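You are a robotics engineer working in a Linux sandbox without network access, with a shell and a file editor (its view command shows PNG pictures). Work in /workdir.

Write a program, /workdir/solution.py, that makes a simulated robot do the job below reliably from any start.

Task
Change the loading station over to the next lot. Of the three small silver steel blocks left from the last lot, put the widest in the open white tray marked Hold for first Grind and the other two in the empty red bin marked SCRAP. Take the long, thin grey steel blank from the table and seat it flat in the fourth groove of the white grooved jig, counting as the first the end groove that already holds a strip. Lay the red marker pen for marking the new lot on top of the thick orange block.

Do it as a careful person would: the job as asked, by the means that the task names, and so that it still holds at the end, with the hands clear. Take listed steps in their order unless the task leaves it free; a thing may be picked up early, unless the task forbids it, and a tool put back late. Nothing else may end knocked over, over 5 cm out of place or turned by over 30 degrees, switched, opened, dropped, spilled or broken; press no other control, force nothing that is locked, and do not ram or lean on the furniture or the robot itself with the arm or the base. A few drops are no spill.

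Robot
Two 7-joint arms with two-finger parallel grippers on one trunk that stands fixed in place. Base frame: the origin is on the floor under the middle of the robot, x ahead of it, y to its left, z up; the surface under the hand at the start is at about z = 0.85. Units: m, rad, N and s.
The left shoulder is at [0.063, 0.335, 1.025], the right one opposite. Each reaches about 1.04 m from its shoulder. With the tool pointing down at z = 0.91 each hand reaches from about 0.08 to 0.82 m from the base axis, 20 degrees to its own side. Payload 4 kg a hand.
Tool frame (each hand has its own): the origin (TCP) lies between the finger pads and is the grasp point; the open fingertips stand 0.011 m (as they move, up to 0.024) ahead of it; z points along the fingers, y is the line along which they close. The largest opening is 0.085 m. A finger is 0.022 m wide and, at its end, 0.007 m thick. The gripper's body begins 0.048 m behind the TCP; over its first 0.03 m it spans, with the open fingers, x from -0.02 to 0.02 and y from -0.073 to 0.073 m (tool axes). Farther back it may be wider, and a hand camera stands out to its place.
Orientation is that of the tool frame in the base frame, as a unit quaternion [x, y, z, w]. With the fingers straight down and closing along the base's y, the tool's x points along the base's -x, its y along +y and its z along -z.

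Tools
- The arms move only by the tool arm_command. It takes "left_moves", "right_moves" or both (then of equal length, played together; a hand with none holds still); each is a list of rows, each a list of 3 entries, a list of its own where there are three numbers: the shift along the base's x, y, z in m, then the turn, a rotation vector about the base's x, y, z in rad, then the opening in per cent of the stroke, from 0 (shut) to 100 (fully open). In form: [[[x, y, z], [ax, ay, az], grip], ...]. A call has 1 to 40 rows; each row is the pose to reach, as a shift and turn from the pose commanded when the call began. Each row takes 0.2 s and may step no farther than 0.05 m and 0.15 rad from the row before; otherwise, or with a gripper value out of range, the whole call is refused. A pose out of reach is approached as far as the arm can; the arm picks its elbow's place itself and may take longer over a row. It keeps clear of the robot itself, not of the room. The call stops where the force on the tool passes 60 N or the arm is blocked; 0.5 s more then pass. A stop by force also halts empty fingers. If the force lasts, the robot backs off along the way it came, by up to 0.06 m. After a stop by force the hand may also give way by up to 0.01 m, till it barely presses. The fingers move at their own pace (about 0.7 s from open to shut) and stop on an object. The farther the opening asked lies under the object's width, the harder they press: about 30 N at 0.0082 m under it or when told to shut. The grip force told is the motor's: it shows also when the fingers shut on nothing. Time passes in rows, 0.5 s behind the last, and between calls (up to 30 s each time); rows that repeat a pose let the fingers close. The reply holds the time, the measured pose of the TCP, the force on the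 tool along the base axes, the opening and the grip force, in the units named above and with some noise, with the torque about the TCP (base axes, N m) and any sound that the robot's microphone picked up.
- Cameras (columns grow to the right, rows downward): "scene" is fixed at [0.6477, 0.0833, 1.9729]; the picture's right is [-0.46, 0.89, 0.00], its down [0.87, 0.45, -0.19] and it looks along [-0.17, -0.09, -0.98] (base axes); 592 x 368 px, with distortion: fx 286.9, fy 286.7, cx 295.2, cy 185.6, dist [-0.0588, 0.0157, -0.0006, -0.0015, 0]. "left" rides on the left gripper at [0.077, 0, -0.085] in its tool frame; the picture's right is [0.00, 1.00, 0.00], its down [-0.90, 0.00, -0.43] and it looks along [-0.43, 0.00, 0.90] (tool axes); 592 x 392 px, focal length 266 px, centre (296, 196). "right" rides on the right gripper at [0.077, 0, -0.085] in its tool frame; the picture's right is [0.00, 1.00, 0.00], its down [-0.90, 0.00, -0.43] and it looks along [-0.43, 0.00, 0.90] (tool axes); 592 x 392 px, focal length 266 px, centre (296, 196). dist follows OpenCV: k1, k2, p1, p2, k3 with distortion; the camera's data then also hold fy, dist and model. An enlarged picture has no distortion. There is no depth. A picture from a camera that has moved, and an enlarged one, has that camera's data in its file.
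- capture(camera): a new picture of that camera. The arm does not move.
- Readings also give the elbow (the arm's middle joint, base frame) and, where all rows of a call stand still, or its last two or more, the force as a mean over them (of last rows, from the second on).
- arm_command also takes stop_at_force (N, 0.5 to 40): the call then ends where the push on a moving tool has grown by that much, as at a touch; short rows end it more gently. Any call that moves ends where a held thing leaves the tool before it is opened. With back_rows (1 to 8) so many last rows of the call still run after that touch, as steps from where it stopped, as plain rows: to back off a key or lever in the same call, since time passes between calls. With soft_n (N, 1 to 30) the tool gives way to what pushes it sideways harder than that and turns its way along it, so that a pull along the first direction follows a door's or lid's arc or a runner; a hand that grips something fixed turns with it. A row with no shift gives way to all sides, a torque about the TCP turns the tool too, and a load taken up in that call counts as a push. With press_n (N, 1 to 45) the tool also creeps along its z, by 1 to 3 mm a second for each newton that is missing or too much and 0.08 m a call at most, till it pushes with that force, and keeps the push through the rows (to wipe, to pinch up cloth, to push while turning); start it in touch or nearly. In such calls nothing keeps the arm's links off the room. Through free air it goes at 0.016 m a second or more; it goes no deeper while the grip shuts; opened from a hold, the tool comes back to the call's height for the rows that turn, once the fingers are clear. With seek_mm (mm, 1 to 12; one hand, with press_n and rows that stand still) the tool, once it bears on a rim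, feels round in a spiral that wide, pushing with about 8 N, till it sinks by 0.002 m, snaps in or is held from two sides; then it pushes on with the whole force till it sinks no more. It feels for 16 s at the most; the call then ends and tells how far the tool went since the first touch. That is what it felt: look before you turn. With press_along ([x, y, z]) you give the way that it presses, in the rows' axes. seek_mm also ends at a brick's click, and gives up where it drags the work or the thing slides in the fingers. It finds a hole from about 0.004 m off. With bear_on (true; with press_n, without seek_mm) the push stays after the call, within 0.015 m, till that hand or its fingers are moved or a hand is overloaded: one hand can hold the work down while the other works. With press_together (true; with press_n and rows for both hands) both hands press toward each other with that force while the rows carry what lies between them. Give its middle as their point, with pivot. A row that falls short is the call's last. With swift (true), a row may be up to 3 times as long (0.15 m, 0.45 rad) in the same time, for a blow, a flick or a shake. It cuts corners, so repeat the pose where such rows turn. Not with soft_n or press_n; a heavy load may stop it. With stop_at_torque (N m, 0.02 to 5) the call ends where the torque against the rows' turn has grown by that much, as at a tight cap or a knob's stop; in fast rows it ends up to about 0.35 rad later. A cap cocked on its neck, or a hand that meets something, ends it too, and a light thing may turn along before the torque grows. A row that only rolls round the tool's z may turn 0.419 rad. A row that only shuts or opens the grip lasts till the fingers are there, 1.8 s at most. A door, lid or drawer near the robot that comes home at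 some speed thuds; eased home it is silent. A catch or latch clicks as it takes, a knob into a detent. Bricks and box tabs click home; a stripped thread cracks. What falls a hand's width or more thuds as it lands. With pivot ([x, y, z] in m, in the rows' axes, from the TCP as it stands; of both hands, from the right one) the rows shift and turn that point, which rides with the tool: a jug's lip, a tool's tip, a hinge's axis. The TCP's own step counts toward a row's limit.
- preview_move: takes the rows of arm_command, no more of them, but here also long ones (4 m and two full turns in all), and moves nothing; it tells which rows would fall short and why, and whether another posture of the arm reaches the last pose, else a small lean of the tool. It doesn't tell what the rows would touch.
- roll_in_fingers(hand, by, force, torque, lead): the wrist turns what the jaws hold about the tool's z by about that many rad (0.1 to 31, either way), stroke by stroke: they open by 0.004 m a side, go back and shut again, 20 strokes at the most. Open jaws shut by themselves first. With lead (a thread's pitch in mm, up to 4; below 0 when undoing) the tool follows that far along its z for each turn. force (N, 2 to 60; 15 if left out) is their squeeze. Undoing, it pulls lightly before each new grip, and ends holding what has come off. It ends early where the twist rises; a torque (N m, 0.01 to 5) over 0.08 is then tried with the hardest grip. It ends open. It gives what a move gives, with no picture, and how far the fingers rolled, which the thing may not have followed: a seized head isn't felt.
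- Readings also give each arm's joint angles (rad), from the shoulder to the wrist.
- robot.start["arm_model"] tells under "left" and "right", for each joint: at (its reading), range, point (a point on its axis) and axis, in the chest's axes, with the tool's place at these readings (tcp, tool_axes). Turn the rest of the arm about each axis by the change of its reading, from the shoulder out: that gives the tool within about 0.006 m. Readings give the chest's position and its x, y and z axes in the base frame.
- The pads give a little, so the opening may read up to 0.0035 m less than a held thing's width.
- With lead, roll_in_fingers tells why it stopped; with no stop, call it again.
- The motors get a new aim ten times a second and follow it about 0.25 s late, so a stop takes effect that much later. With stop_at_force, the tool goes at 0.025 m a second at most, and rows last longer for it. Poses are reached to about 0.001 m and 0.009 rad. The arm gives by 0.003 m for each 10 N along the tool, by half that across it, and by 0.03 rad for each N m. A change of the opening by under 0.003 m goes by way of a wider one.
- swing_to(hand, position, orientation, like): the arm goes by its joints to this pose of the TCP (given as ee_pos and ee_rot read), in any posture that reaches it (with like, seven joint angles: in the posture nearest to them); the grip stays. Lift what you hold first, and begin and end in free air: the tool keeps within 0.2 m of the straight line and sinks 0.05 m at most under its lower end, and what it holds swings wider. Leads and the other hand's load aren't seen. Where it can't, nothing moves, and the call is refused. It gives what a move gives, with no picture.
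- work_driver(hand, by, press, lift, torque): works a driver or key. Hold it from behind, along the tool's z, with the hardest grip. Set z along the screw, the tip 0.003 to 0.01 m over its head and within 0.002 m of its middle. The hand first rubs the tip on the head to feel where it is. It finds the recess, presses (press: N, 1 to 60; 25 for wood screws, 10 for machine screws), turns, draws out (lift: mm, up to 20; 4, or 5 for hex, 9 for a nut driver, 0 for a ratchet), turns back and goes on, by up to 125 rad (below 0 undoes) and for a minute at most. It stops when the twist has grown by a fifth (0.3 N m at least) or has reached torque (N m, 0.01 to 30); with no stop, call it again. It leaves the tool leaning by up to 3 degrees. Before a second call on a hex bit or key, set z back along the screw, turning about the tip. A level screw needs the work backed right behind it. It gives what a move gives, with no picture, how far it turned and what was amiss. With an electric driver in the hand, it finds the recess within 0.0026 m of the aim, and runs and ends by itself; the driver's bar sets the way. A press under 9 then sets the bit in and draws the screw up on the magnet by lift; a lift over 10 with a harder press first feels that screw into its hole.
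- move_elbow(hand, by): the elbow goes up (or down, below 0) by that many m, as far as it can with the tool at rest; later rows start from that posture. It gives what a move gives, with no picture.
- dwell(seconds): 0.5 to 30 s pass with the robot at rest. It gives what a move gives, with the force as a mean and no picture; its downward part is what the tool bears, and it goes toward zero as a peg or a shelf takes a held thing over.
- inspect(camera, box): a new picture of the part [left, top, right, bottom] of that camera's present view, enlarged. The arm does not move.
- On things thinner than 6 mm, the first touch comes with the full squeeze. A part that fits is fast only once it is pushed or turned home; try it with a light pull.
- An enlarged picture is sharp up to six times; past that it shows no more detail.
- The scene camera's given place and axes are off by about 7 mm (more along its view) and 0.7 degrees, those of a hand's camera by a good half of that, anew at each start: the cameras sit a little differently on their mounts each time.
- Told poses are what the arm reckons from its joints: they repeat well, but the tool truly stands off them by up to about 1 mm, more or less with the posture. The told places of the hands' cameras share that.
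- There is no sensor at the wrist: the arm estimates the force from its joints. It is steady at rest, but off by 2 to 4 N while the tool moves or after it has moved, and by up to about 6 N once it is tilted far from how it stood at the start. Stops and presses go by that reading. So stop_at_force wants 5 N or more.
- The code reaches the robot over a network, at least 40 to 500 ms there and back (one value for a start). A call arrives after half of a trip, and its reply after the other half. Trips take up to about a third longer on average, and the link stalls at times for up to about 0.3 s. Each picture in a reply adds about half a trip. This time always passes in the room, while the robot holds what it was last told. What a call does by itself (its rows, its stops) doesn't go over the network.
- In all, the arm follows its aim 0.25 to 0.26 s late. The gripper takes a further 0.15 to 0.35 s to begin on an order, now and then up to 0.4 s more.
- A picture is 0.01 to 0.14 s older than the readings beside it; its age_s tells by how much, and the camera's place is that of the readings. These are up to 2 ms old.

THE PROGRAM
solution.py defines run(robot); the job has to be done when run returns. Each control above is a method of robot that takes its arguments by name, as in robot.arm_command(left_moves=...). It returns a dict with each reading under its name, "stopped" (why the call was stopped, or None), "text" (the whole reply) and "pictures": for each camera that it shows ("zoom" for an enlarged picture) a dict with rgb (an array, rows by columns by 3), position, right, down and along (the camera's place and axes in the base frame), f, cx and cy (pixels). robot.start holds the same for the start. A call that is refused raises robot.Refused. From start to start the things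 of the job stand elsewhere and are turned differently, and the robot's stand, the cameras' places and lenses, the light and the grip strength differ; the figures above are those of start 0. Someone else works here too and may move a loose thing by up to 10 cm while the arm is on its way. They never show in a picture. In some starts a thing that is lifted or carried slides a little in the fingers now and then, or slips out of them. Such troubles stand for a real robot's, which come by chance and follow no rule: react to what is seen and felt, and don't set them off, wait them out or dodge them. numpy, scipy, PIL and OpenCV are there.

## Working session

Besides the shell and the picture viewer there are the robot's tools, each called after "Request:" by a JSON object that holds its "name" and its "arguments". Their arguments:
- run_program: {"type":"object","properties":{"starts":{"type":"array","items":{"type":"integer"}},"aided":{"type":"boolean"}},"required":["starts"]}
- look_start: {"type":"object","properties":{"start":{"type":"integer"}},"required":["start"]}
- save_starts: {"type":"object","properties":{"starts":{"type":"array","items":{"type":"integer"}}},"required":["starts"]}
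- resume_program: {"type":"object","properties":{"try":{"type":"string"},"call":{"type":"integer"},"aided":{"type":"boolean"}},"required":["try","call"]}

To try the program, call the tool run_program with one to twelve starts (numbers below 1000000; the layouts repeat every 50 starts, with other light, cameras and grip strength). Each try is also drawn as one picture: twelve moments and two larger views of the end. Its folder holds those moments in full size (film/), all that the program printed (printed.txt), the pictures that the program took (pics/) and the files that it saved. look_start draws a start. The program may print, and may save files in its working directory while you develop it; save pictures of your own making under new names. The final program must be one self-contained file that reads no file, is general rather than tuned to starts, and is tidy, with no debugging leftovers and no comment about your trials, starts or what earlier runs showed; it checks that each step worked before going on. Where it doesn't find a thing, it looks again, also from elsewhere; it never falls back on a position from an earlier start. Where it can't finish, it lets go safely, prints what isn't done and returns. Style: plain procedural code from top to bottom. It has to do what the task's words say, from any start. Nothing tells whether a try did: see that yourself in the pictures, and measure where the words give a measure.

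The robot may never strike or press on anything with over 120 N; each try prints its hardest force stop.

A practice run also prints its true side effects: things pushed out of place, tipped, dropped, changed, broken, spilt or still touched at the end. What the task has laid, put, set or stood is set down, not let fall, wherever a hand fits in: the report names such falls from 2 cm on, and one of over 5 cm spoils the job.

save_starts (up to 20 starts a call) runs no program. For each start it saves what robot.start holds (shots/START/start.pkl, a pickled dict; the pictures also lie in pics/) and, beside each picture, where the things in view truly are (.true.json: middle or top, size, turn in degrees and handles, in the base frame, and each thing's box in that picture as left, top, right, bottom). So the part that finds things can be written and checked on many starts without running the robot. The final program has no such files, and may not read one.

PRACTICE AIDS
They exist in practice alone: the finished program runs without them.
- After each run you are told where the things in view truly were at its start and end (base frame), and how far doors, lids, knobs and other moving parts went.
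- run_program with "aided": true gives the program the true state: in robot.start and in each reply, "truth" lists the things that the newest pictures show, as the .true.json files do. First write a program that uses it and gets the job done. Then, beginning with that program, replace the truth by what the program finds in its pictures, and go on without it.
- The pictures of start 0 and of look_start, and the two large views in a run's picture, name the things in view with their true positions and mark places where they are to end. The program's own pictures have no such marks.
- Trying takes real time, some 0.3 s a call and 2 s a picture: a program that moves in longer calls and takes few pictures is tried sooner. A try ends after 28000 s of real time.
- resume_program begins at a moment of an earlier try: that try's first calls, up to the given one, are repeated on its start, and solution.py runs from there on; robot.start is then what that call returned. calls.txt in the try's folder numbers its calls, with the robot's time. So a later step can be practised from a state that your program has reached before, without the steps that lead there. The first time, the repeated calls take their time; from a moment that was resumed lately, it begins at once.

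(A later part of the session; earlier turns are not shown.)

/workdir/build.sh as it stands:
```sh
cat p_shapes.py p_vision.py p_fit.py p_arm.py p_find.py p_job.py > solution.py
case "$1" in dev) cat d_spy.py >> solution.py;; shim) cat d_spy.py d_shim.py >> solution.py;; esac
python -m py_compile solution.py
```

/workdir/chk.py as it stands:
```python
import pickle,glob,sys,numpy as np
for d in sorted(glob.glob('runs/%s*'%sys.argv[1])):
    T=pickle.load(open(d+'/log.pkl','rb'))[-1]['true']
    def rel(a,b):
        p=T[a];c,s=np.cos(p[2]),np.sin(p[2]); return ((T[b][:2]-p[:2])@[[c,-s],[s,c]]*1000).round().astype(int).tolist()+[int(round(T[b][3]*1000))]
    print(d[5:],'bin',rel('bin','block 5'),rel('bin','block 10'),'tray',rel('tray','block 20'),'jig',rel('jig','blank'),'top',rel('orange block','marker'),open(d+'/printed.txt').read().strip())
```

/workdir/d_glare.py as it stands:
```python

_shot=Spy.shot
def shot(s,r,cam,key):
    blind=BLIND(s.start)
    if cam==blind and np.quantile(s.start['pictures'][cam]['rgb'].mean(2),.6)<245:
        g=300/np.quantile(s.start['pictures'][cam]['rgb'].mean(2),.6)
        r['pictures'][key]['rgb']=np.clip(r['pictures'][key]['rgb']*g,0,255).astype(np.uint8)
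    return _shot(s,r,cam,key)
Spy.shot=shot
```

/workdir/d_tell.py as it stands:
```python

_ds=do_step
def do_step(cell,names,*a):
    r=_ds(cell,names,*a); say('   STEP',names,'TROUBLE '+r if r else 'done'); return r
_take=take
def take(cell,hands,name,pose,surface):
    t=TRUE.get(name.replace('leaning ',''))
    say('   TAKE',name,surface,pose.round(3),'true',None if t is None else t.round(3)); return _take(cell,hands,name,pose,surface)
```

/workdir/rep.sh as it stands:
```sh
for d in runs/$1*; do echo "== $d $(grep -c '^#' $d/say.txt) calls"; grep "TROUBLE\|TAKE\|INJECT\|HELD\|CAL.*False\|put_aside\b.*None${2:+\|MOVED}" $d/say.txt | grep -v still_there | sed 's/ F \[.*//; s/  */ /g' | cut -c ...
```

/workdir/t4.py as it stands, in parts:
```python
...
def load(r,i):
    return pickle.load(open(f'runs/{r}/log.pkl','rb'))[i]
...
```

```bash
cd /workdir && sed -n 28,58p runs/054_start1034/say.txt | sed 's/ gap .*//; s/  */ /g' | cut -c1-150; python - <<'E'
import pickle
L=pickle.load(open('/workdir/runs/054_start1034/log.pkl','rb'))
for i in range(12,24): print(i,L[i]['name'],L[i]['cam'],'bin' in L[i]['shown'],L[i]['true']['bin'][:3].round(3))
E
```

```text
#25 PIC 13 right look_closely:['bin']
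 seen ['bin'] on table 0.7s: 0.95 bin [0.66, -0.213, 1.572] err -2.0,-0.2mm 0.1deg | 0.54 bin [0.66, -0.116, 4.716] err 94.9,-0.0mm 0.2deg | 0.53 bin 
#26 85.9 r move/travel/go_over 14r g100 [0.5063, 0.0738, 1.034] F [0.1, 0.5, -0.6]
#27 PIC 14 right look_closely:['orange block']
 seen ['orange block'] on table 0.2s: 0.93 orange block [0.509, 0.04, 0.005] err 0.1,-1.4mm 0.3deg | 0.35 orange block [0.582, 0.039, 0.04] err 72.6,-
#28 PIC 15 right face_screws:
#29 90.2 r move/travel/go_over 12r g100 [0.6801, 0.2395, 1.0131] F [-1.5, 1.3, -1.6]
#30 PIC 16 right look_closely:['tray']
 seen ['tray'] on table 0.5s: 0.92 tray [0.766, 0.292, 1.689] err -1.3,0.6mm -0.2deg | 0.55 tray [0.803, 0.34, 0.119] err 41.9,-42.1mm 89.8deg | 0.47 
#31 97.6 r move/travel/go_over 28r g100 [0.5057, 0.1782, 1.0448] F [-0.7, 1.2, -0.3]
#32 PIC 17 right find:['block 20']
 seen ['marker'] on table 1.1s: 0.91 marker [0.481, 0.206, 3.589] err -0.0,1.9mm 0.7deg | 0.43 marker [0.473, 0.088, 5.843] err 57.1,105.3mm -50.2deg 
 seen ['block 20'] on table 1.8s: 0.82 block 20 [0.58, 0.261, 0.819] err -0.9,0.1mm 2.9deg | 0.36 block 20 [0.522, 0.226, 0.305] err -67.2,15.4mm -26.
#33 105.7 r move/travel/go_over 20r g100 [0.5448, 0.2209, 0.9709] F [-1.4, 0.5, -0.4]
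#34 PIC 18 right look_closely:['block 20']
 seen ['block 20'] on table 1.0s: 0.74 block 20 [0.581, 0.261, 0.776] err -1.0,-0.9mm 0.5deg | 0.28 block 5 [0.664, 0.202, 1.723] err -15.7,-471.6mm -
 TAKE block 20 table [0.581 0.261 0.776] true [0.581 0.262 0.768 0.85 0.859 0. ]
#35 114.4 r move/travel/park 25r g100 [0.3796, -0.6496, 1.0837] F [-0.7, 1.4, 0.1]
#36 118.0 l move/travel/pick_up 14r g42 [0.5812, 0.2601, 0.9036] F [-0.7, 0.9, 1.3]
#37 119.1 l take/take/do_step 2r g42 [0.5812, 0.2607, 0.9043] F [-1.2, 0.8, 1.5]
#38 120.0 l move/pick_up/take 1r g42 [0.5812, 0.2607, 0.9042] F [-1.3, 0.9, 1.9]
#39 123.8 l <genexpr>/lower/pick_up 15r g42 [0.5805, 0.2608, 0.8753] F [0.1, 0.4, 1.0]
#40 125.3 l take/take/do_step 2r g0 [0.5805, 0.2605, 0.8754] F [-0.6, -0.3, 1.8]
#41 126.8 l move/pick_up/take 4r g0 [0.5806, 0.2602, 0.9008] F [-1.2, -0.7, -0.1]
#42 129.8 l move/travel/bring 8r g0 [0.7426, 0.2903, 0.9568] F [-1.3, 0.3, 0.3]
 MOVED bin [ 0.66 -0.211 1.571] [ 0.699 -0.187 1.571]
#43 PIC 19 left bring:tray
#44 131.1 l move/set_down/put_in 1r g0 [0.7434, 0.2894, 0.9515] F [-1.1, -1.2, -0.3]
#45 134.5 l <genexpr>/lower/set_down 13r g0 [0.7428, 0.2898, 0.8889] F [-0.7, -0.3, 0.0]
#46 137.2 l <genexpr>/lower/set_down 12r g0 [0.7427, 0.2895, 0.8813] F [-0.2, 0.9, 1.7]
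#47 138.7 l set_down/put_in/g 2r g33 [0.7426, 0.2895, 0.8812] F [-0.2, 1.0, 0.4]
12 survey: right True [ 0.66  -0.211  1.571]
13 look_closely:['bin'] right True [ 0.66  -0.211  1.571]
14 look_closely:['orange block'] right True [ 0.66  -0.211  1.571]
15 face_screws: right True [ 0.66  -0.211  1.571]
16 look_closely:['tray'] right True [ 0.66  -0.211  1.571]
17 find:['block 20'] right True [ 0.66  -0.211  1.571]
18 look_closely:['block 20'] right True [ 0.66  -0.211  1.571]
19 bring:tray left True [ 0.699 -0.187  1.571]
20 put_in:tray left True [ 0.699 -0.187  1.571]
21 look_closely:['tray'] right True [ 0.699 -0.187  1.571]
22 find:['block 10', 'block 5'] right True [ 0.699 -0.187  1.571]
23 look_closely:['block 10', 'block 5'] right True [ 0.699 -0.187  1.571]
```

```bash
cd /workdir && ./build.sh dev && cat d_tell.py d_glare.py >> solution.py && echo "BLIND=lambda start:'right'" >> solution.py
```

```text
(no output)
```

Request:
{"name": "run_program", "arguments": {"starts": [1027,1031,1025,1018], "aided": true}}

```text
start 1027: the program ran to its end; ended at 430 s after 173 calls; force stops 0; side effects: none; picture: runs/055_start1027/film.png
truly, at the start (base frame, m): gauge block middle [0.361, -0.264, 0.854], turned 24.0 degrees; scrap bin middle [0.71, -0.311, 0.907], turned 0.0 degrees; gauge block middle [0.375, -0.347, 0.854], turned 137.0 degrees; gauge block middle [0.645, 0.144, 0.854], turned 173.0 degrees; parts tray middle [0.824, 0.182, 0.876], turned -90.0 degrees; steel blank middle [0.497, 0.154, 0.851], turned -45.0 degrees; fourth jig groove top [0.536, -0.236, 0.9], turned -90.0 degrees; marker pen middle [0.341, 0.086, 0.859], turned 116.0 degrees; stop block middle [0.592, 0.026, 0.875], turned -91.0 degrees; ground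 strip middle [0.536, -0.13, 0.902], turned 0.0 degrees; loading jig middle [0.536, -0.256, 0.878], turned -90.0 degrees
truly, at the end (base frame, m): scrap bin middle [0.71, -0.311, 0.907], turned 0.0 degrees; gauge block middle [0.712, -0.288, 0.858], turned 177.0 degrees; gauge block middle [0.826, 0.185, 0.858], turned -178.0 degrees; parts tray middle [0.824, 0.182, 0.876], turned -90.0 degrees; steel blank middle [0.536, -0.235, 0.902], turned -180.0 degrees; fourth jig groove top [0.536, -0.236, 0.9], turned -90.0 degrees; marker pen middle [0.593, 0.038, 0.909], turned 178.0 degrees; stop block middle [0.592, 0.026, 0.875], turned -91.0 degrees; plastic guide middle [0.47, -0.645, 0.86], turned -92.0 degrees; plastic spacer middle [0.456, -0.584, 0.862], turned -95.0 degrees; plastic spacer middle [0.457, -0.584, 0.86], turned -91.0 degrees; plastic spacer middle [0.466, -0.592, 0.86], turned -91.0 degrees; plastic spacer middle [0.465, -0.577, 0.86], turned -91.0 degrees; plastic spacer middle [0.46, -0.569, 0.86], turned -91.0 degrees; plastic spacer middle [0.468, -0.569, 0.862], turned -95.0 degrees; acrylic frame middle [0.468, -0.712, 0.854], turned -92.0 degrees
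truly, parts that move: line two start button slides from 0 (shut) to 4 (open) mm: -0 at the start, -0 to -0 on the way, -0 at the end; line two direction switch turns from -45 (shut) to 45 (open) degrees: 0 at the start, 0 to 0 on the way, 0 at the end

start 1031: the program ran to its end; ended at 420 s after 154 calls; force stops 0; side effects: none; picture: runs/055_start1031/film.png
truly, at the start (base frame, m): gauge block middle [0.284, -0.179, 0.854], turned -78.0 degrees; scrap bin middle [0.61, -0.261, 0.907], turned 0.0 degrees; gauge block middle [0.275, -0.345, 0.854], turned -159.0 degrees; gauge block middle [0.524, 0.153, 0.854], turned 157.0 degrees; parts tray middle [0.747, 0.26, 0.876], turned 91.0 degrees; steel blank middle [0.209, -0.037, 0.851], turned 92.0 degrees; fourth jig groove top [0.436, -0.186, 0.9], turned -90.0 degrees; marker pen middle [0.34, 0.122, 0.859], turned -180.0 degrees; stop block middle [0.429, 0.039, 0.875], turned -88.0 degrees; ground strip middle [0.436, -0.079, 0.902], turned 0.0 degrees; loading jig middle [0.436, -0.205, 0.878], turned -90.0 degrees
truly, at the end (base frame, m): gauge block middle [0.617, -0.263, 0.858], turned 0.0 degrees; scrap bin middle [0.61, -0.261, 0.907], turned 0.0 degrees; gauge block middle [0.611, -0.303, 0.858], turned 180.0 degrees; gauge block middle [0.707, 0.259, 0.858], turned -179.0 degrees; parts tray middle [0.747, 0.26, 0.876], turned 91.0 degrees; steel blank middle [0.436, -0.186, 0.902], turned -180.0 degrees; fourth jig groove top [0.436, -0.186, 0.9], turned -90.0 degrees; marker pen middle [0.428, 0.048, 0.909], turned -177.0 degrees; stop block middle [0.429, 0.039, 0.875], turned -88.0 degrees; acrylic frame middle [0.368, -0.662, 0.854], turned -92.0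 degrees; plastic guide middle [0.37, -0.595, 0.86], turned -92.0 degrees; microfibre cloth middle [0.391, 0.569, 0.853], its own corners [[0.217, 0.73, 0.853], [0.232, 0.406, 0.854], [0.555, 0.415, 0.853], [0.54, 0.738, 0.855]], 100% lying open; plastic spacer middle [0.366, -0.542, 0.86], turned -91.0 degrees; plastic spacer middle [0.356, -0.534, 0.862], turned -94.0 degrees; plastic spacer middle [0.357, -0.534, 0.86], turned -91.0 degrees; plastic spacer middle [0.365, -0.527, 0.86], turned -91.0 degrees
truly, parts that move: line two start button slides from 0 (shut) to 4 (open) mm: -0 at the start, -0 to -0 on the way, -0 at the end; line two direction switch turns from -45 (shut) to 45 (open) degrees: 0 at the start, 0 to 0 on the way, 0 at the end

start 1025: the program ran to its end; ended at 390 s after 140 calls; force stops 0; side effects: none; picture: runs/055_start1025/film.png
truly, at the start (base frame, m): gauge block middle [0.382, -0.178, 0.854], turned 10.0 degrees; scrap bin middle [0.748, -0.253, 0.908], turned 166.0 degrees; gauge block middle [0.397, -0.358, 0.854], turned -87.0 degrees; gauge block middle [0.587, 0.163, 0.854], turned 20.0 degrees; parts tray middle [0.765, 0.189, 0.876], turned 4.0 degrees; steel blank middle [0.326, -0.001, 0.851], turned -76.0 degrees; fourth jig groove top [0.536, -0.186, 0.9], turned -90.0 degrees; marker pen middle [0.425, 0.123, 0.859], turned 112.0 degrees; stop block middle [0.559, -0.009, 0.875], turned -90.0 degrees; ground strip middle [0.536, -0.08, 0.902], turned 0.0 degrees; loading jig middle [0.536, -0.206, 0.878], turned -90.0 degrees
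truly, at the end (base frame, m): gauge block middle [0.746, -0.254, 0.859], turned 166.0 degrees; scrap bin middle [0.748, -0.253, 0.908], turned 166.0 degrees; gauge block middle [0.745, -0.294, 0.859], turned -104.0 degrees; gauge block middle [0.725, 0.187, 0.858], turned 4.0 degrees; parts tray middle [0.765, 0.189, 0.876], turned 4.0 degrees; steel blank middle [0.536, -0.187, 0.902], turned 0.0 degrees; fourth jig groove top [0.536, -0.186, 0.9], turned -90.0 degrees; marker pen middle [0.56, 0.002, 0.909], turned -179.0 degrees; stop block middle [0.559, -0.009, 0.875], turned -90.0 degrees; acrylic frame middle [0.468, -0.662, 0.854], turned -92.0 degrees; plastic guide middle [0.47, -0.595, 0.86], turned -92.0 degrees; plastic spacer middle [0.456, -0.534, 0.862], turned -95.0 degrees; plastic spacer middle [0.466, -0.542, 0.86], turned -91.0 degrees; plastic spacer middle [0.457, -0.534, 0.86], turned -91.0 degrees; microfibre cloth middle [0.491, 0.569, 0.853], its own corners [[0.317, 0.73, 0.853], [0.332, 0.406, 0.854], [0.655, 0.415, 0.853], [0.64, 0.738, 0.855]], 100% lying open; plastic spacer middle [0.465, -0.527, 0.86], turned -91.0 degrees
truly, parts that move: line two start button slides from 0 (shut) to 4 (open) mm: -0 at the start, -0 to -0 on the way, -0 at the end; line two direction switch turns from -45 (shut) to 45 (open) degrees: 0 at the start, 0 to 0 on the way, 0 at the end

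start 1018: the program ran to its end; ended at 380 s after 159 calls; force stops 0; side effects: none; picture: runs/055_start1018/film.png
truly, at the start (base frame, m): gauge block middle [0.294, -0.167, 0.854], turned 52.0 degrees; scrap bin middle [0.66, -0.211, 0.907], turned 0.0 degrees; gauge block middle [0.311, -0.329, 0.854], turned 107.0 degrees; gauge block middle [0.533, 0.179, 0.854], turned -49.0 degrees; parts tray middle [0.725, 0.255, 0.876], turned 88.0 degrees; steel blank middle [0.278, -0.039, 0.851], turned 85.0 degrees; fourth jig groove top [0.486, -0.136, 0.9], turned -90.0 degrees; marker pen middle [0.34, 0.16, 0.859], turned 0.0 degrees; stop block middle [0.509, 0.041, 0.875], turned -90.0 degrees; ground strip middle [0.486, -0.03, 0.902], turned 0.0 degrees; loading jig middle [0.486, -0.156, 0.878], turned -90.0 degrees
truly, at the end (base frame, m): scrap bin middle [0.66, -0.211, 0.907], turned 0.0 degrees; gauge block middle [0.66, -0.255, 0.858], turned 0.0 degrees; gauge block middle [0.705, 0.255, 0.858], turned -2.0 degrees; parts tray middle [0.725, 0.255, 0.876], turned 88.0 degrees; steel blank middle [0.487, -0.136, 0.902], turned 179.0 degrees; fourth jig groove top [0.486, -0.136, 0.9], turned -90.0 degrees; marker pen middle [0.509, 0.048, 0.909], turned 0.0 degrees; stop block middle [0.509, 0.041, 0.875], turned -90.0 degrees; acrylic frame middle [0.418, -0.612, 0.854], turned -92.0 degrees; microfibre cloth middle [0.441, 0.619, 0.853], its own corners [[0.267, 0.78, 0.853], [0.282, 0.456, 0.854], [0.605, 0.465, 0.853], [0.59, 0.788, 0.855]], 100% lying open; plastic guide middle [0.42, -0.545, 0.86], turned -92.0 degrees; plastic spacer middle [0.416, -0.492, 0.86], turned -91.0 degrees; plastic spacer middle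 [0.406, -0.484, 0.862], turned -95.0 degrees; plastic spacer middle [0.407, -0.484, 0.86], turned -91.0 degrees; plastic spacer middle [0.415, -0.477, 0.86], turned -91.0 degrees; plastic spacer middle [0.418, -0.469, 0.862], turned -95.0 degrees
truly, parts that move: line two start button slides from 0 (shut) to 4 (open) mm: -0 at the start, -0 to -0 on the way, -0 at the end; line two direction switch turns from -45 (shut) to 45 (open) degrees: 0 at the start, 0 to 0 on the way, 0 at the end
```

```bash
cd /workdir && python chk.py 055; ./rep.sh 055 1 | grep -v "TAKE.*table\|HELD"; grep -h "CAL\|TAKE" runs/055_start*/say.txt | cut -c1-130; grep -n "PIC\|TROUBLE\|TAKE" runs/055_start1027/say.txt | sed -n 22,70p | cut -c1-100
```

```text
055_start1018 bin [36, 10, 854] [-44, 0, 854] tray [-1, 20, 854] jig [1, 0, 901] top [0, 7, 900] 
055_start1025 bin [1, -2, 854] [41, 7, 854] tray [-40, 1, 854] jig [0, -1, 901] top [1, 11, 900] 
055_start1027 bin [-39, 1, 854] [23, -2, 854] tray [-3, 2, 854] jig [0, 1, 901] top [1, 12, 900] 
055_start1031 bin [-2, -7, 854] [-42, -1, 854] tray [0, 40, 854] jig [0, 0, 901] top [-1, 9, 900] 
== runs/055_start1018 158 calls
== runs/055_start1025 139 calls
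== runs/055_start1027 172 calls
 TROUBLE RESULT seat_blank False
 TAKE blank jig [ 0.536 -0.234 0. ] true [ 0.536 -0.235 -3.142 0.901 0.903 0. ]
== runs/055_start1031 153 calls
   CAL left 0.9840764331210191 [ 1.  -2.8  8.4 -2.4  4.8  3.1] err -1.3,-1.5mm -0.0deg
   CAL right 0 [0. 0. 0. 0. 0. 0.] err -1.3,-1.5mm -0.0deg
   CAL right 0 [0. 0. 0. 0. 0. 0.] err -1.3,-1.5mm -0.0deg
   TAKE block 20 table [0.532 0.178 2.29 ] true [ 0.533  0.179 -0.855  0.85   0.859  0.   ]
   TAKE block 5 table [ 0.293 -0.168  0.914] true [ 0.294 -0.167  0.908  0.85   0.859  0.   ]
   TAKE block 10 table [ 0.309 -0.33   1.871] true [ 0.311 -0.329  1.868  0.85   0.859  0.   ]
   TAKE blank table [ 0.276 -0.04   1.492] true [ 0.278 -0.039  1.484  0.85   0.852  0.   ]
   TAKE marker table [ 0.34   0.16  -0.001] true [0.34  0.16  0.    0.85  0.868 0.   ]
   CAL left 0.9661290322580646 [-3.6 -1.7  1.1  2.5 -1.2  2.8] err -0.0,-0.9mm 0.0deg
   CAL right 0 [0. 0. 0. 0. 0. 0.] err -0.0,-0.9mm 0.0deg
   CAL right 0 [0. 0. 0. 0. 0. 0.] err -0.0,-0.9mm 0.0deg
   TAKE block 20 table [0.587 0.162 0.357] true [0.587 0.163 0.349 0.85  0.859 0.   ]
   TAKE block 5 table [ 0.381 -0.178  0.181] true [ 0.382 -0.178  0.175  0.85   0.859  0.   ]
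   TAKE block 10 table [ 0.397 -0.358  1.618] true [ 0.397 -0.358 -1.518  0.85   0.859  0.   ]
   TAKE blank table [ 0.326 -0.002  1.821] true [ 3.260e-01 -1.000e-03 -1.326e+00  8.500e-01  8.520e-01  0.000e+00]
   TAKE marker table [0.424 0.123 1.952] true [0.425 0.123 1.955 0.85  0.868 0.   ]
   CAL left 0.9258675078864353 [-5.8 -0.1 -0.9 -4.7  2.   1.1] err -0.1,1.3mm -0.2deg
   CAL right 0 [0. 0. 0. 0. 0. 0.] err -0.1,1.3mm -0.2deg
   CAL right 0 [0. 0. 0. 0. 0. 0.] err -0.1,1.3mm -0.2deg
   TAKE block 20 table [0.644 0.146 3.008] true [0.645 0.144 3.019 0.85  0.859 0.   ]
   TAKE block 5 table [ 0.362 -0.263  0.419] true [ 0.361 -0.264  0.419  0.85   0.859  0.   ]
   TAKE block 10 table [ 0.375 -0.347  2.38 ] true [ 0.375 -0.347  2.391  0.85   0.859  0.   ]
   TAKE blank table [0.497 0.155 2.356] true [ 0.497  0.154 -0.785  0.85   0.852  0.   ]
   TAKE blank jig [ 0.536 -0.234  0.   ] true [ 0.536 -0.235 -3.142  0.901  0.903  0.   ]
   TAKE marker table [0.34  0.087 2.019] true [0.341 0.086 2.025 0.85  0.868 0.   ]
   CAL left 0.964968152866242 [ 2.1 -1.9 -8.5 -3.7  0.2 -0.8] err -0.2,-1.0mm -0.2deg
   CAL right 0 [0. 0. 0. 0. 0. 0.] err -0.2,-1.0mm -0.2deg
   CAL right 0 [0. 0. 0. 0. 0. 0.] err -0.2,-1.0mm -0.2deg
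   TAKE block 20 table [0.524 0.152 2.737] true [0.524 0.153 2.74  0.85  0.859 0.   ]
   TAKE block 10 table [ 0.274 -0.346  0.376] true [ 0.275 -0.345 -2.775  0.85   0.859  0.   ]
   TAKE block 5 table [ 0.284 -0.18   1.766] true [ 0.284 -0.179 -1.361  0.85   0.859  0.   ]
   TAKE blank table [ 0.209 -0.038  1.594] true [ 0.209 -0.037  1.606  0.85   0.852  0.   ]
   TAKE marker table [0.341 0.12  3.142] true [ 0.34   0.122 -3.142  0.85   0.868  0.   ]
59:#46 PIC 22 left look_closely:['tray']
62:#48 PIC 23 left bring:tray
69:#55 PIC 24 left put_in:tray
75:#57 PIC 25 left find:['block 10', 'block 5']
79:#59 PIC 26 left look_closely:['block 10', 'block 5']
81:   TAKE block 5 table [ 0.362 -0.263  0.419] true [ 0.361 -0.264  0.419  0.85   0.859  0.   ]
90:#68 PIC 27 right bring:bin
97:#75 PIC 28 right put_in:bin
99:   TROUBLE RESULT still_there False
102:#78 PIC 29 left look_closely:['bin']
107:#80 PIC 30 left find:['block 10', 'block 5']
111:#82 PIC 31 left look_closely:['block 10', 'block 5']
113:   TAKE block 10 table [ 0.375 -0.347  2.38 ] true [ 0.375 -0.347  2.391  0.85   0.859  0.   ]
122:#91 PIC 32 right bring:bin
129:#98 PIC 33 right put_in:bin
131:   TROUBLE RESULT still_there False
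134:#101 PIC 34 left look_closely:['bin']
139:#103 PIC 35 left find:['blank', 'leaning blank']
143:#105 PIC 36 left look_closely:['blank', 'leaning blank']
145:   TAKE blank table [0.497 0.155 2.356] true [ 0.497  0.154 -0.785  0.85   0.852  0.   ]
155:#115 PIC 37 right bring:jig
163:#123 PIC 38 left blank_is_seated:
165:   TROUBLE RESULT seat_blank False
167:#125 PIC 39 left look_closely:['jig']
170:#127 PIC 40 left steel_on_jig:['blank', 'leaning blank']
172:#129 PIC 41 left steel_on_jig:['blank', 'leaning blank']
174:#131 PIC 42 left steel_on_jig:['blank', 'leaning blank']
175:   TAKE blank jig [ 0.536 -0.234  0.   ] true [ 0.536 -0.235 -3.142  0.901  0.903  0.   ]
186:#142 PIC 43 right bring:jig
194:#150 PIC 44 left blank_is_seated:
199:#152 PIC 45 left find:['marker']
202:#154 PIC 46 left look_closely:['marker']
204:   TAKE marker table [0.34  0.087 2.019] true [0.341 0.086 2.025 0.85  0.868 0.   ]
209:#159 PIC 47 left pick_up:
213:#163 PIC 48 left bring:orange block
223:#172 PIC 49 left look_closely:['marker']
```

Request:
{"name": "save_starts", "arguments": {"starts": [2020,2021,2022,2023,2024,2025,2026,2027,2028,2029,2030,2031,2032,2033,2034,2035,2036,2037,2038,2039]}}

```text
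shots/2020: start.pkl, pics/000_scene.true.json, pics/000_right.true.json, pics/000_left.true.json
shots/2021: start.pkl, pics/000_scene.true.json, pics/000_right.true.json, pics/000_left.true.json
shots/2022: start.pkl, pics/000_scene.true.json, pics/000_right.true.json, pics/000_left.true.json
shots/2023: start.pkl, pics/000_scene.true.json, pics/000_right.true.json, pics/000_left.true.json
shots/2024: start.pkl, pics/000_scene.true.json, pics/000_right.true.json, pics/000_left.true.json
shots/2025: start.pkl, pics/000_scene.true.json, pics/000_right.true.json, pics/000_left.true.json
shots/2026: start.pkl, pics/000_scene.true.json, pics/000_right.true.json, pics/000_left.true.json
shots/2027: start.pkl, pics/000_scene.true.json, pics/000_right.true.json, pics/000_left.true.json
shots/2028: start.pkl, pics/000_scene.true.json, pics/000_right.true.json, pics/000_left.true.json
shots/2029: start.pkl, pics/000_scene.true.json, pics/000_right.true.json, pics/000_left.true.json
shots/2030: start.pkl, pics/000_scene.true.json, pics/000_right.true.json, pics/000_left.true.json
shots/2031: start.pkl, pics/000_scene.true.json, pics/000_right.true.json, pics/000_left.true.json
shots/2032: start.pkl, pics/000_scene.true.json, pics/000_right.true.json, pics/000_left.true.json
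shots/2033: start.pkl, pics/000_scene.true.json, pics/000_right.true.json, pics/000_left.true.json
shots/2034: start.pkl, pics/000_scene.true.json, pics/000_right.true.json, pics/000_left.true.json
shots/2035: start.pkl, pics/000_scene.true.json, pics/000_right.true.json, pics/000_left.true.json
shots/2036: start.pkl, pics/000_scene.true.json, pics/000_right.true.json, pics/000_left.true.json
shots/2037: start.pkl, pics/000_scene.true.json, pics/000_right.true.json, pics/000_left.true.json
shots/2038: start.pkl, pics/000_scene.true.json, pics/000_right.true.json, pics/000_left.true.json
shots/2039: start.pkl, pics/000_scene.true.json, pics/000_right.true.json, pics/000_left.true.json
```

Request:
{"name": "save_starts", "arguments": {"starts": [3000,3001,3002,3003,3004,3005,3006,3007,3008,3009,3010,3011,3012,3013,3014,3015,3016,3017,3018,3019]}}

```text
shots/3000: start.pkl, pics/000_scene.true.json, pics/000_right.true.json, pics/000_left.true.json
shots/3001: start.pkl, pics/000_scene.true.json, pics/000_right.true.json, pics/000_left.true.json
shots/3002: start.pkl, pics/000_scene.true.json, pics/000_right.true.json, pics/000_left.true.json
shots/3003: start.pkl, pics/000_scene.true.json, pics/000_right.true.json, pics/000_left.true.json
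shots/3004: start.pkl, pics/000_scene.true.json, pics/000_right.true.json, pics/000_left.true.json
shots/3005: start.pkl, pics/000_scene.true.json, pics/000_right.true.json, pics/000_left.true.json
shots/3006: start.pkl, pics/000_scene.true.json, pics/000_right.true.json, pics/000_left.true.json
shots/3007: start.pkl, pics/000_scene.true.json, pics/000_right.true.json, pics/000_left.true.json
shots/3008: start.pkl, pics/000_scene.true.json, pics/000_right.true.json, pics/000_left.true.json
shots/3009: start.pkl, pics/000_scene.true.json, pics/000_right.true.json, pics/000_left.true.json
shots/3010: start.pkl, pics/000_scene.true.json, pics/000_right.true.json, pics/000_left.true.json
shots/3011: start.pkl, pics/000_scene.true.json, pics/000_right.true.json, pics/000_left.true.json
shots/3012: start.pkl, pics/000_scene.true.json, pics/000_right.true.json, pics/000_left.true.json
shots/3013: start.pkl, pics/000_scene.true.json, pics/000_right.true.json, pics/000_left.true.json
shots/3014: start.pkl, pics/000_scene.true.json, pics/000_right.true.json, pics/000_left.true.json
shots/3015: start.pkl, pics/000_scene.true.json, pics/000_right.true.json, pics/000_left.true.json
shots/3016: start.pkl, pics/000_scene.true.json, pics/000_right.true.json, pics/000_left.true.json
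shots/3017: start.pkl, pics/000_scene.true.json, pics/000_right.true.json, pics/000_left.true.json
shots/3018: start.pkl, pics/000_scene.true.json, pics/000_right.true.json, pics/000_left.true.json
shots/3019: start.pkl, pics/000_scene.true.json, pics/000_right.true.json, pics/000_left.true.json
```

Request:
{"name": "save_starts", "arguments": {"starts": [3020,3021,3022,3023,3024,3025,3026,3027,3028,3029,3030,3031,3032,3033,3034,3035,3036,3037,3038,3039]}}

```text
shots/3020: start.pkl, pics/000_scene.true.json, pics/000_right.true.json, pics/000_left.true.json
shots/3021: start.pkl, pics/000_scene.true.json, pics/000_right.true.json, pics/000_left.true.json
shots/3022: start.pkl, pics/000_scene.true.json, pics/000_right.true.json, pics/000_left.true.json
shots/3023: start.pkl, pics/000_scene.true.json, pics/000_right.true.json, pics/000_left.true.json
shots/3024: start.pkl, pics/000_scene.true.json, pics/000_right.true.json, pics/000_left.true.json
shots/3025: start.pkl, pics/000_scene.true.json, pics/000_right.true.json, pics/000_left.true.json
shots/3026: start.pkl, pics/000_scene.true.json, pics/000_right.true.json, pics/000_left.true.json
shots/3027: start.pkl, pics/000_scene.true.json, pics/000_right.true.json, pics/000_left.true.json
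shots/3028: start.pkl, pics/000_scene.true.json, pics/000_right.true.json, pics/000_left.true.json
shots/3029: start.pkl, pics/000_scene.true.json, pics/000_right.true.json, pics/000_left.true.json
shots/3030: start.pkl, pics/000_scene.true.json, pics/000_right.true.json, pics/000_left.true.json
shots/3031: start.pkl, pics/000_scene.true.json, pics/000_right.true.json, pics/000_left.true.json
shots/3032: start.pkl, pics/000_scene.true.json, pics/000_right.true.json, pics/000_left.true.json
shots/3033: start.pkl, pics/000_scene.true.json, pics/000_right.true.json, pics/000_left.true.json
shots/3034: start.pkl, pics/000_scene.true.json, pics/000_right.true.json, pics/000_left.true.json
shots/3035: start.pkl, pics/000_scene.true.json, pics/000_right.true.json, pics/000_left.true.json
shots/3036: start.pkl, pics/000_scene.true.json, pics/000_right.true.json, pics/000_left.true.json
shots/3037: start.pkl, pics/000_scene.true.json, pics/000_right.true.json, pics/000_left.true.json
shots/3038: start.pkl, pics/000_scene.true.json, pics/000_right.true.json, pics/000_left.true.json
shots/3039: start.pkl, pics/000_scene.true.json, pics/000_right.true.json, pics/000_left.true.json
```

Request:
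{"name": "save_starts", "arguments": {"starts": [4000,4001,4002,4003,4004,4005,4006,4007,4008,4009,4010,4011,4012,4013,4014,4015,4016,4017,4018,4019]}}

```text
shots/4000: start.pkl, pics/000_scene.true.json, pics/000_right.true.json, pics/000_left.true.json
shots/4001: start.pkl, pics/000_scene.true.json, pics/000_right.true.json, pics/000_left.true.json
shots/4002: start.pkl, pics/000_scene.true.json, pics/000_right.true.json, pics/000_left.true.json
shots/4003: start.pkl, pics/000_scene.true.json, pics/000_right.true.json, pics/000_left.true.json
shots/4004: start.pkl, pics/000_scene.true.json, pics/000_right.true.json, pics/000_left.true.json
shots/4005: start.pkl, pics/000_scene.true.json, pics/000_right.true.json, pics/000_left.true.json
shots/4006: start.pkl, pics/000_scene.true.json, pics/000_right.true.json, pics/000_left.true.json
shots/4007: start.pkl, pics/000_scene.true.json, pics/000_right.true.json, pics/000_left.true.json
shots/4008: start.pkl, pics/000_scene.true.json, pics/000_right.true.json, pics/000_left.true.json
shots/4009: start.pkl, pics/000_scene.true.json, pics/000_right.true.json, pics/000_left.true.json
shots/4010: start.pkl, pics/000_scene.true.json, pics/000_right.true.json, pics/000_left.true.json
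shots/4011: start.pkl, pics/000_scene.true.json, pics/000_right.true.json, pics/000_left.true.json
shots/4012: start.pkl, pics/000_scene.true.json, pics/000_right.true.json, pics/000_left.true.json
shots/4013: start.pkl, pics/000_scene.true.json, pics/000_right.true.json, pics/000_left.true.json
shots/4014: start.pkl, pics/000_scene.true.json, pics/000_right.true.json, pics/000_left.true.json
shots/4015: start.pkl, pics/000_scene.true.json, pics/000_right.true.json, pics/000_left.true.json
shots/4016: start.pkl, pics/000_scene.true.json, pics/000_right.true.json, pics/000_left.true.json
shots/4017: start.pkl, pics/000_scene.true.json, pics/000_right.true.json, pics/000_left.true.json
shots/4018: start.pkl, pics/000_scene.true.json, pics/000_right.true.json, pics/000_left.true.json
shots/4019: start.pkl, pics/000_scene.true.json, pics/000_right.true.json, pics/000_left.true.json
```

Request:
{"name": "save_starts", "arguments": {"starts": [4020,4021,4022,4023,4024,4025,4026,4027,4028,4029,4030,4031,4032,4033,4034,4035,4036,4037,4038,4039]}}

```text
shots/4020: start.pkl, pics/000_scene.true.json, pics/000_right.true.json, pics/000_left.true.json
shots/4021: start.pkl, pics/000_scene.true.json, pics/000_right.true.json, pics/000_left.true.json
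shots/4022: start.pkl, pics/000_scene.true.json, pics/000_right.true.json, pics/000_left.true.json
shots/4023: start.pkl, pics/000_scene.true.json, pics/000_right.true.json, pics/000_left.true.json
shots/4024: start.pkl, pics/000_scene.true.json, pics/000_right.true.json, pics/000_left.true.json
shots/4025: start.pkl, pics/000_scene.true.json, pics/000_right.true.json, pics/000_left.true.json
shots/4026: start.pkl, pics/000_scene.true.json, pics/000_right.true.json, pics/000_left.true.json
shots/4027: start.pkl, pics/000_scene.true.json, pics/000_right.true.json, pics/000_left.true.json
shots/4028: start.pkl, pics/000_scene.true.json, pics/000_right.true.json, pics/000_left.true.json
shots/4029: start.pkl, pics/000_scene.true.json, pics/000_right.true.json, pics/000_left.true.json
shots/4030: start.pkl, pics/000_scene.true.json, pics/000_right.true.json, pics/000_left.true.json
shots/4031: start.pkl, pics/000_scene.true.json, pics/000_right.true.json, pics/000_left.true.json
shots/4032: start.pkl, pics/000_scene.true.json, pics/000_right.true.json, pics/000_left.true.json
shots/4033: start.pkl, pics/000_scene.true.json, pics/000_right.true.json, pics/000_left.true.json
shots/4034: start.pkl, pics/000_scene.true.json, pics/000_right.true.json, pics/000_left.true.json
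shots/4035: start.pkl, pics/000_scene.true.json, pics/000_right.true.json, pics/000_left.true.json
shots/4036: start.pkl, pics/000_scene.true.json, pics/000_right.true.json, pics/000_left.true.json
shots/4037: start.pkl, pics/000_scene.true.json, pics/000_right.true.json, pics/000_left.true.json
shots/4038: start.pkl, pics/000_scene.true.json, pics/000_right.true.json, pics/000_left.true.json
shots/4039: start.pkl, pics/000_scene.true.json, pics/000_right.true.json, pics/000_left.true.json
```

```bash
cd /workdir && cat > expo.py <<'E'
import cv2,glob,numpy as np,os,sys
rows={}; ran=set()
for d in sorted(glob.glob('runs/*'))+sorted(glob.glob('shots/*')):
    s=int(d.split('start')[1]) if 'start' in d else int(d.split('/')[1])
    if not os.path.exists(f'{d}/pics/000_left.png'): continue
    if 'runs' in d: ran.add(s)
    for h in ('left','right'):
        im=cv2.imread(f'{d}/pics/000_{h}.png').astype(np.float32)[...,::-1]
        g=im.mean(2); lev=np.quantile(g,.6)
        m=(abs(g-lev)<12)&((im.max(2)-im.min(2))<0.35*g)
        c=np.median(im[m],0)
        hp=g-cv2.GaussianBlur(g,(0,0),1.2); noise=np.median(abs(hp[m]))*1.48
        e1=np.quantile(abs(cv2.Sobel(cv2.GaussianBlur(g,(0,0),.3),-1,1,0)),.995); e2=np.quantile(abs(cv2.Sobel(cv2.GaussianBlur(g,(0,0),2),-1,1,0)),.995)
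        rows[s,h[0]]=[lev,np.log(c[0]/c[2]),np.log(c[1]/np.sqrt(c[0]*c[2])),noise/lev*100,e1/e2]
A=np.array(list(rows.values())); K=list(rows)
print(len(A))
for k,h in enumerate(('level','r/b','green','noise','sharp')):
    o=np.argsort(A[:,k]); f=lambda i:f"{K[i][0]}{K[i][1]}{'*'*(K[i][0] in ran)}:{A[i,k]:.2f}"
    print(h,np.quantile(A[:,k],[.05,.5,.95]).round(2),'\n  top',' '.join(f(i) for i in o[::-1][:8]),'\n  low',' '.join(f(i) for i in o[:7]))
E
python expo.py
```

```text
442
level [131.02 157.5  195.3 ] 
  top 1034l*:254.00 2032r:226.00 3018r:224.67 1022l*:223.67 4006l:214.00 2021r:213.33 4013r:210.67 69r*:210.67 
  low 1025l*:114.33 1009r*:115.33 37l*:116.67 11l*:118.00 37r*:118.33 2038l:121.67 3005r:122.00
r/b [-0.03  0.08  0.19] 
  top 4030r:0.32 1021l*:0.32 3007l:0.29 113r*:0.28 1035r*:0.26 1023l*:0.26 1007l*:0.25 2006l:0.24 
  low 2010r:-0.16 3011l:-0.13 2039l:-0.13 3039r:-0.13 4039l:-0.10 2026r:-0.10 2014r:-0.10
green [-0.01  0.01  0.03] 
  top 1023l*:0.08 35l*:0.05 2006r:0.05 51r*:0.04 1031r*:0.04 3011l:0.04 73r*:0.04 25l*:0.04 
  low 1021l*:-0.03 2037r:-0.03 4030r:-0.02 17r*:-0.02 2032l:-0.02 80r*:-0.02 2027l:-0.02
noise [0.51 1.   1.83] 
  top 1021l*:4.02 2025r:2.73 3025l:2.56 2022r:2.55 51r*:2.47 4001r:2.41 4035r:2.37 3038r:2.26 
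  low 1034l*:0.29 2029l:0.40 4015l:0.40 1004l*:0.41 2010l:0.43 1003l*:0.44 4031l:0.44
sharp [2.14 2.8  3.56] 
  top 1010r*:3.89 113r*:3.83 4010r:3.82 2037r:3.82 3031r:3.82 2031r:3.78 1013r*:3.74 3005r:3.74 
  low 0l*:1.86 1029r*:1.90 138r*:1.94 13r*:1.94 1002r*:1.96 0r*:1.97 4023r:1.99
```

```bash
cd /workdir && ./build.sh dev && cat d_tell.py >> solution.py
```

```text
(no output)
```

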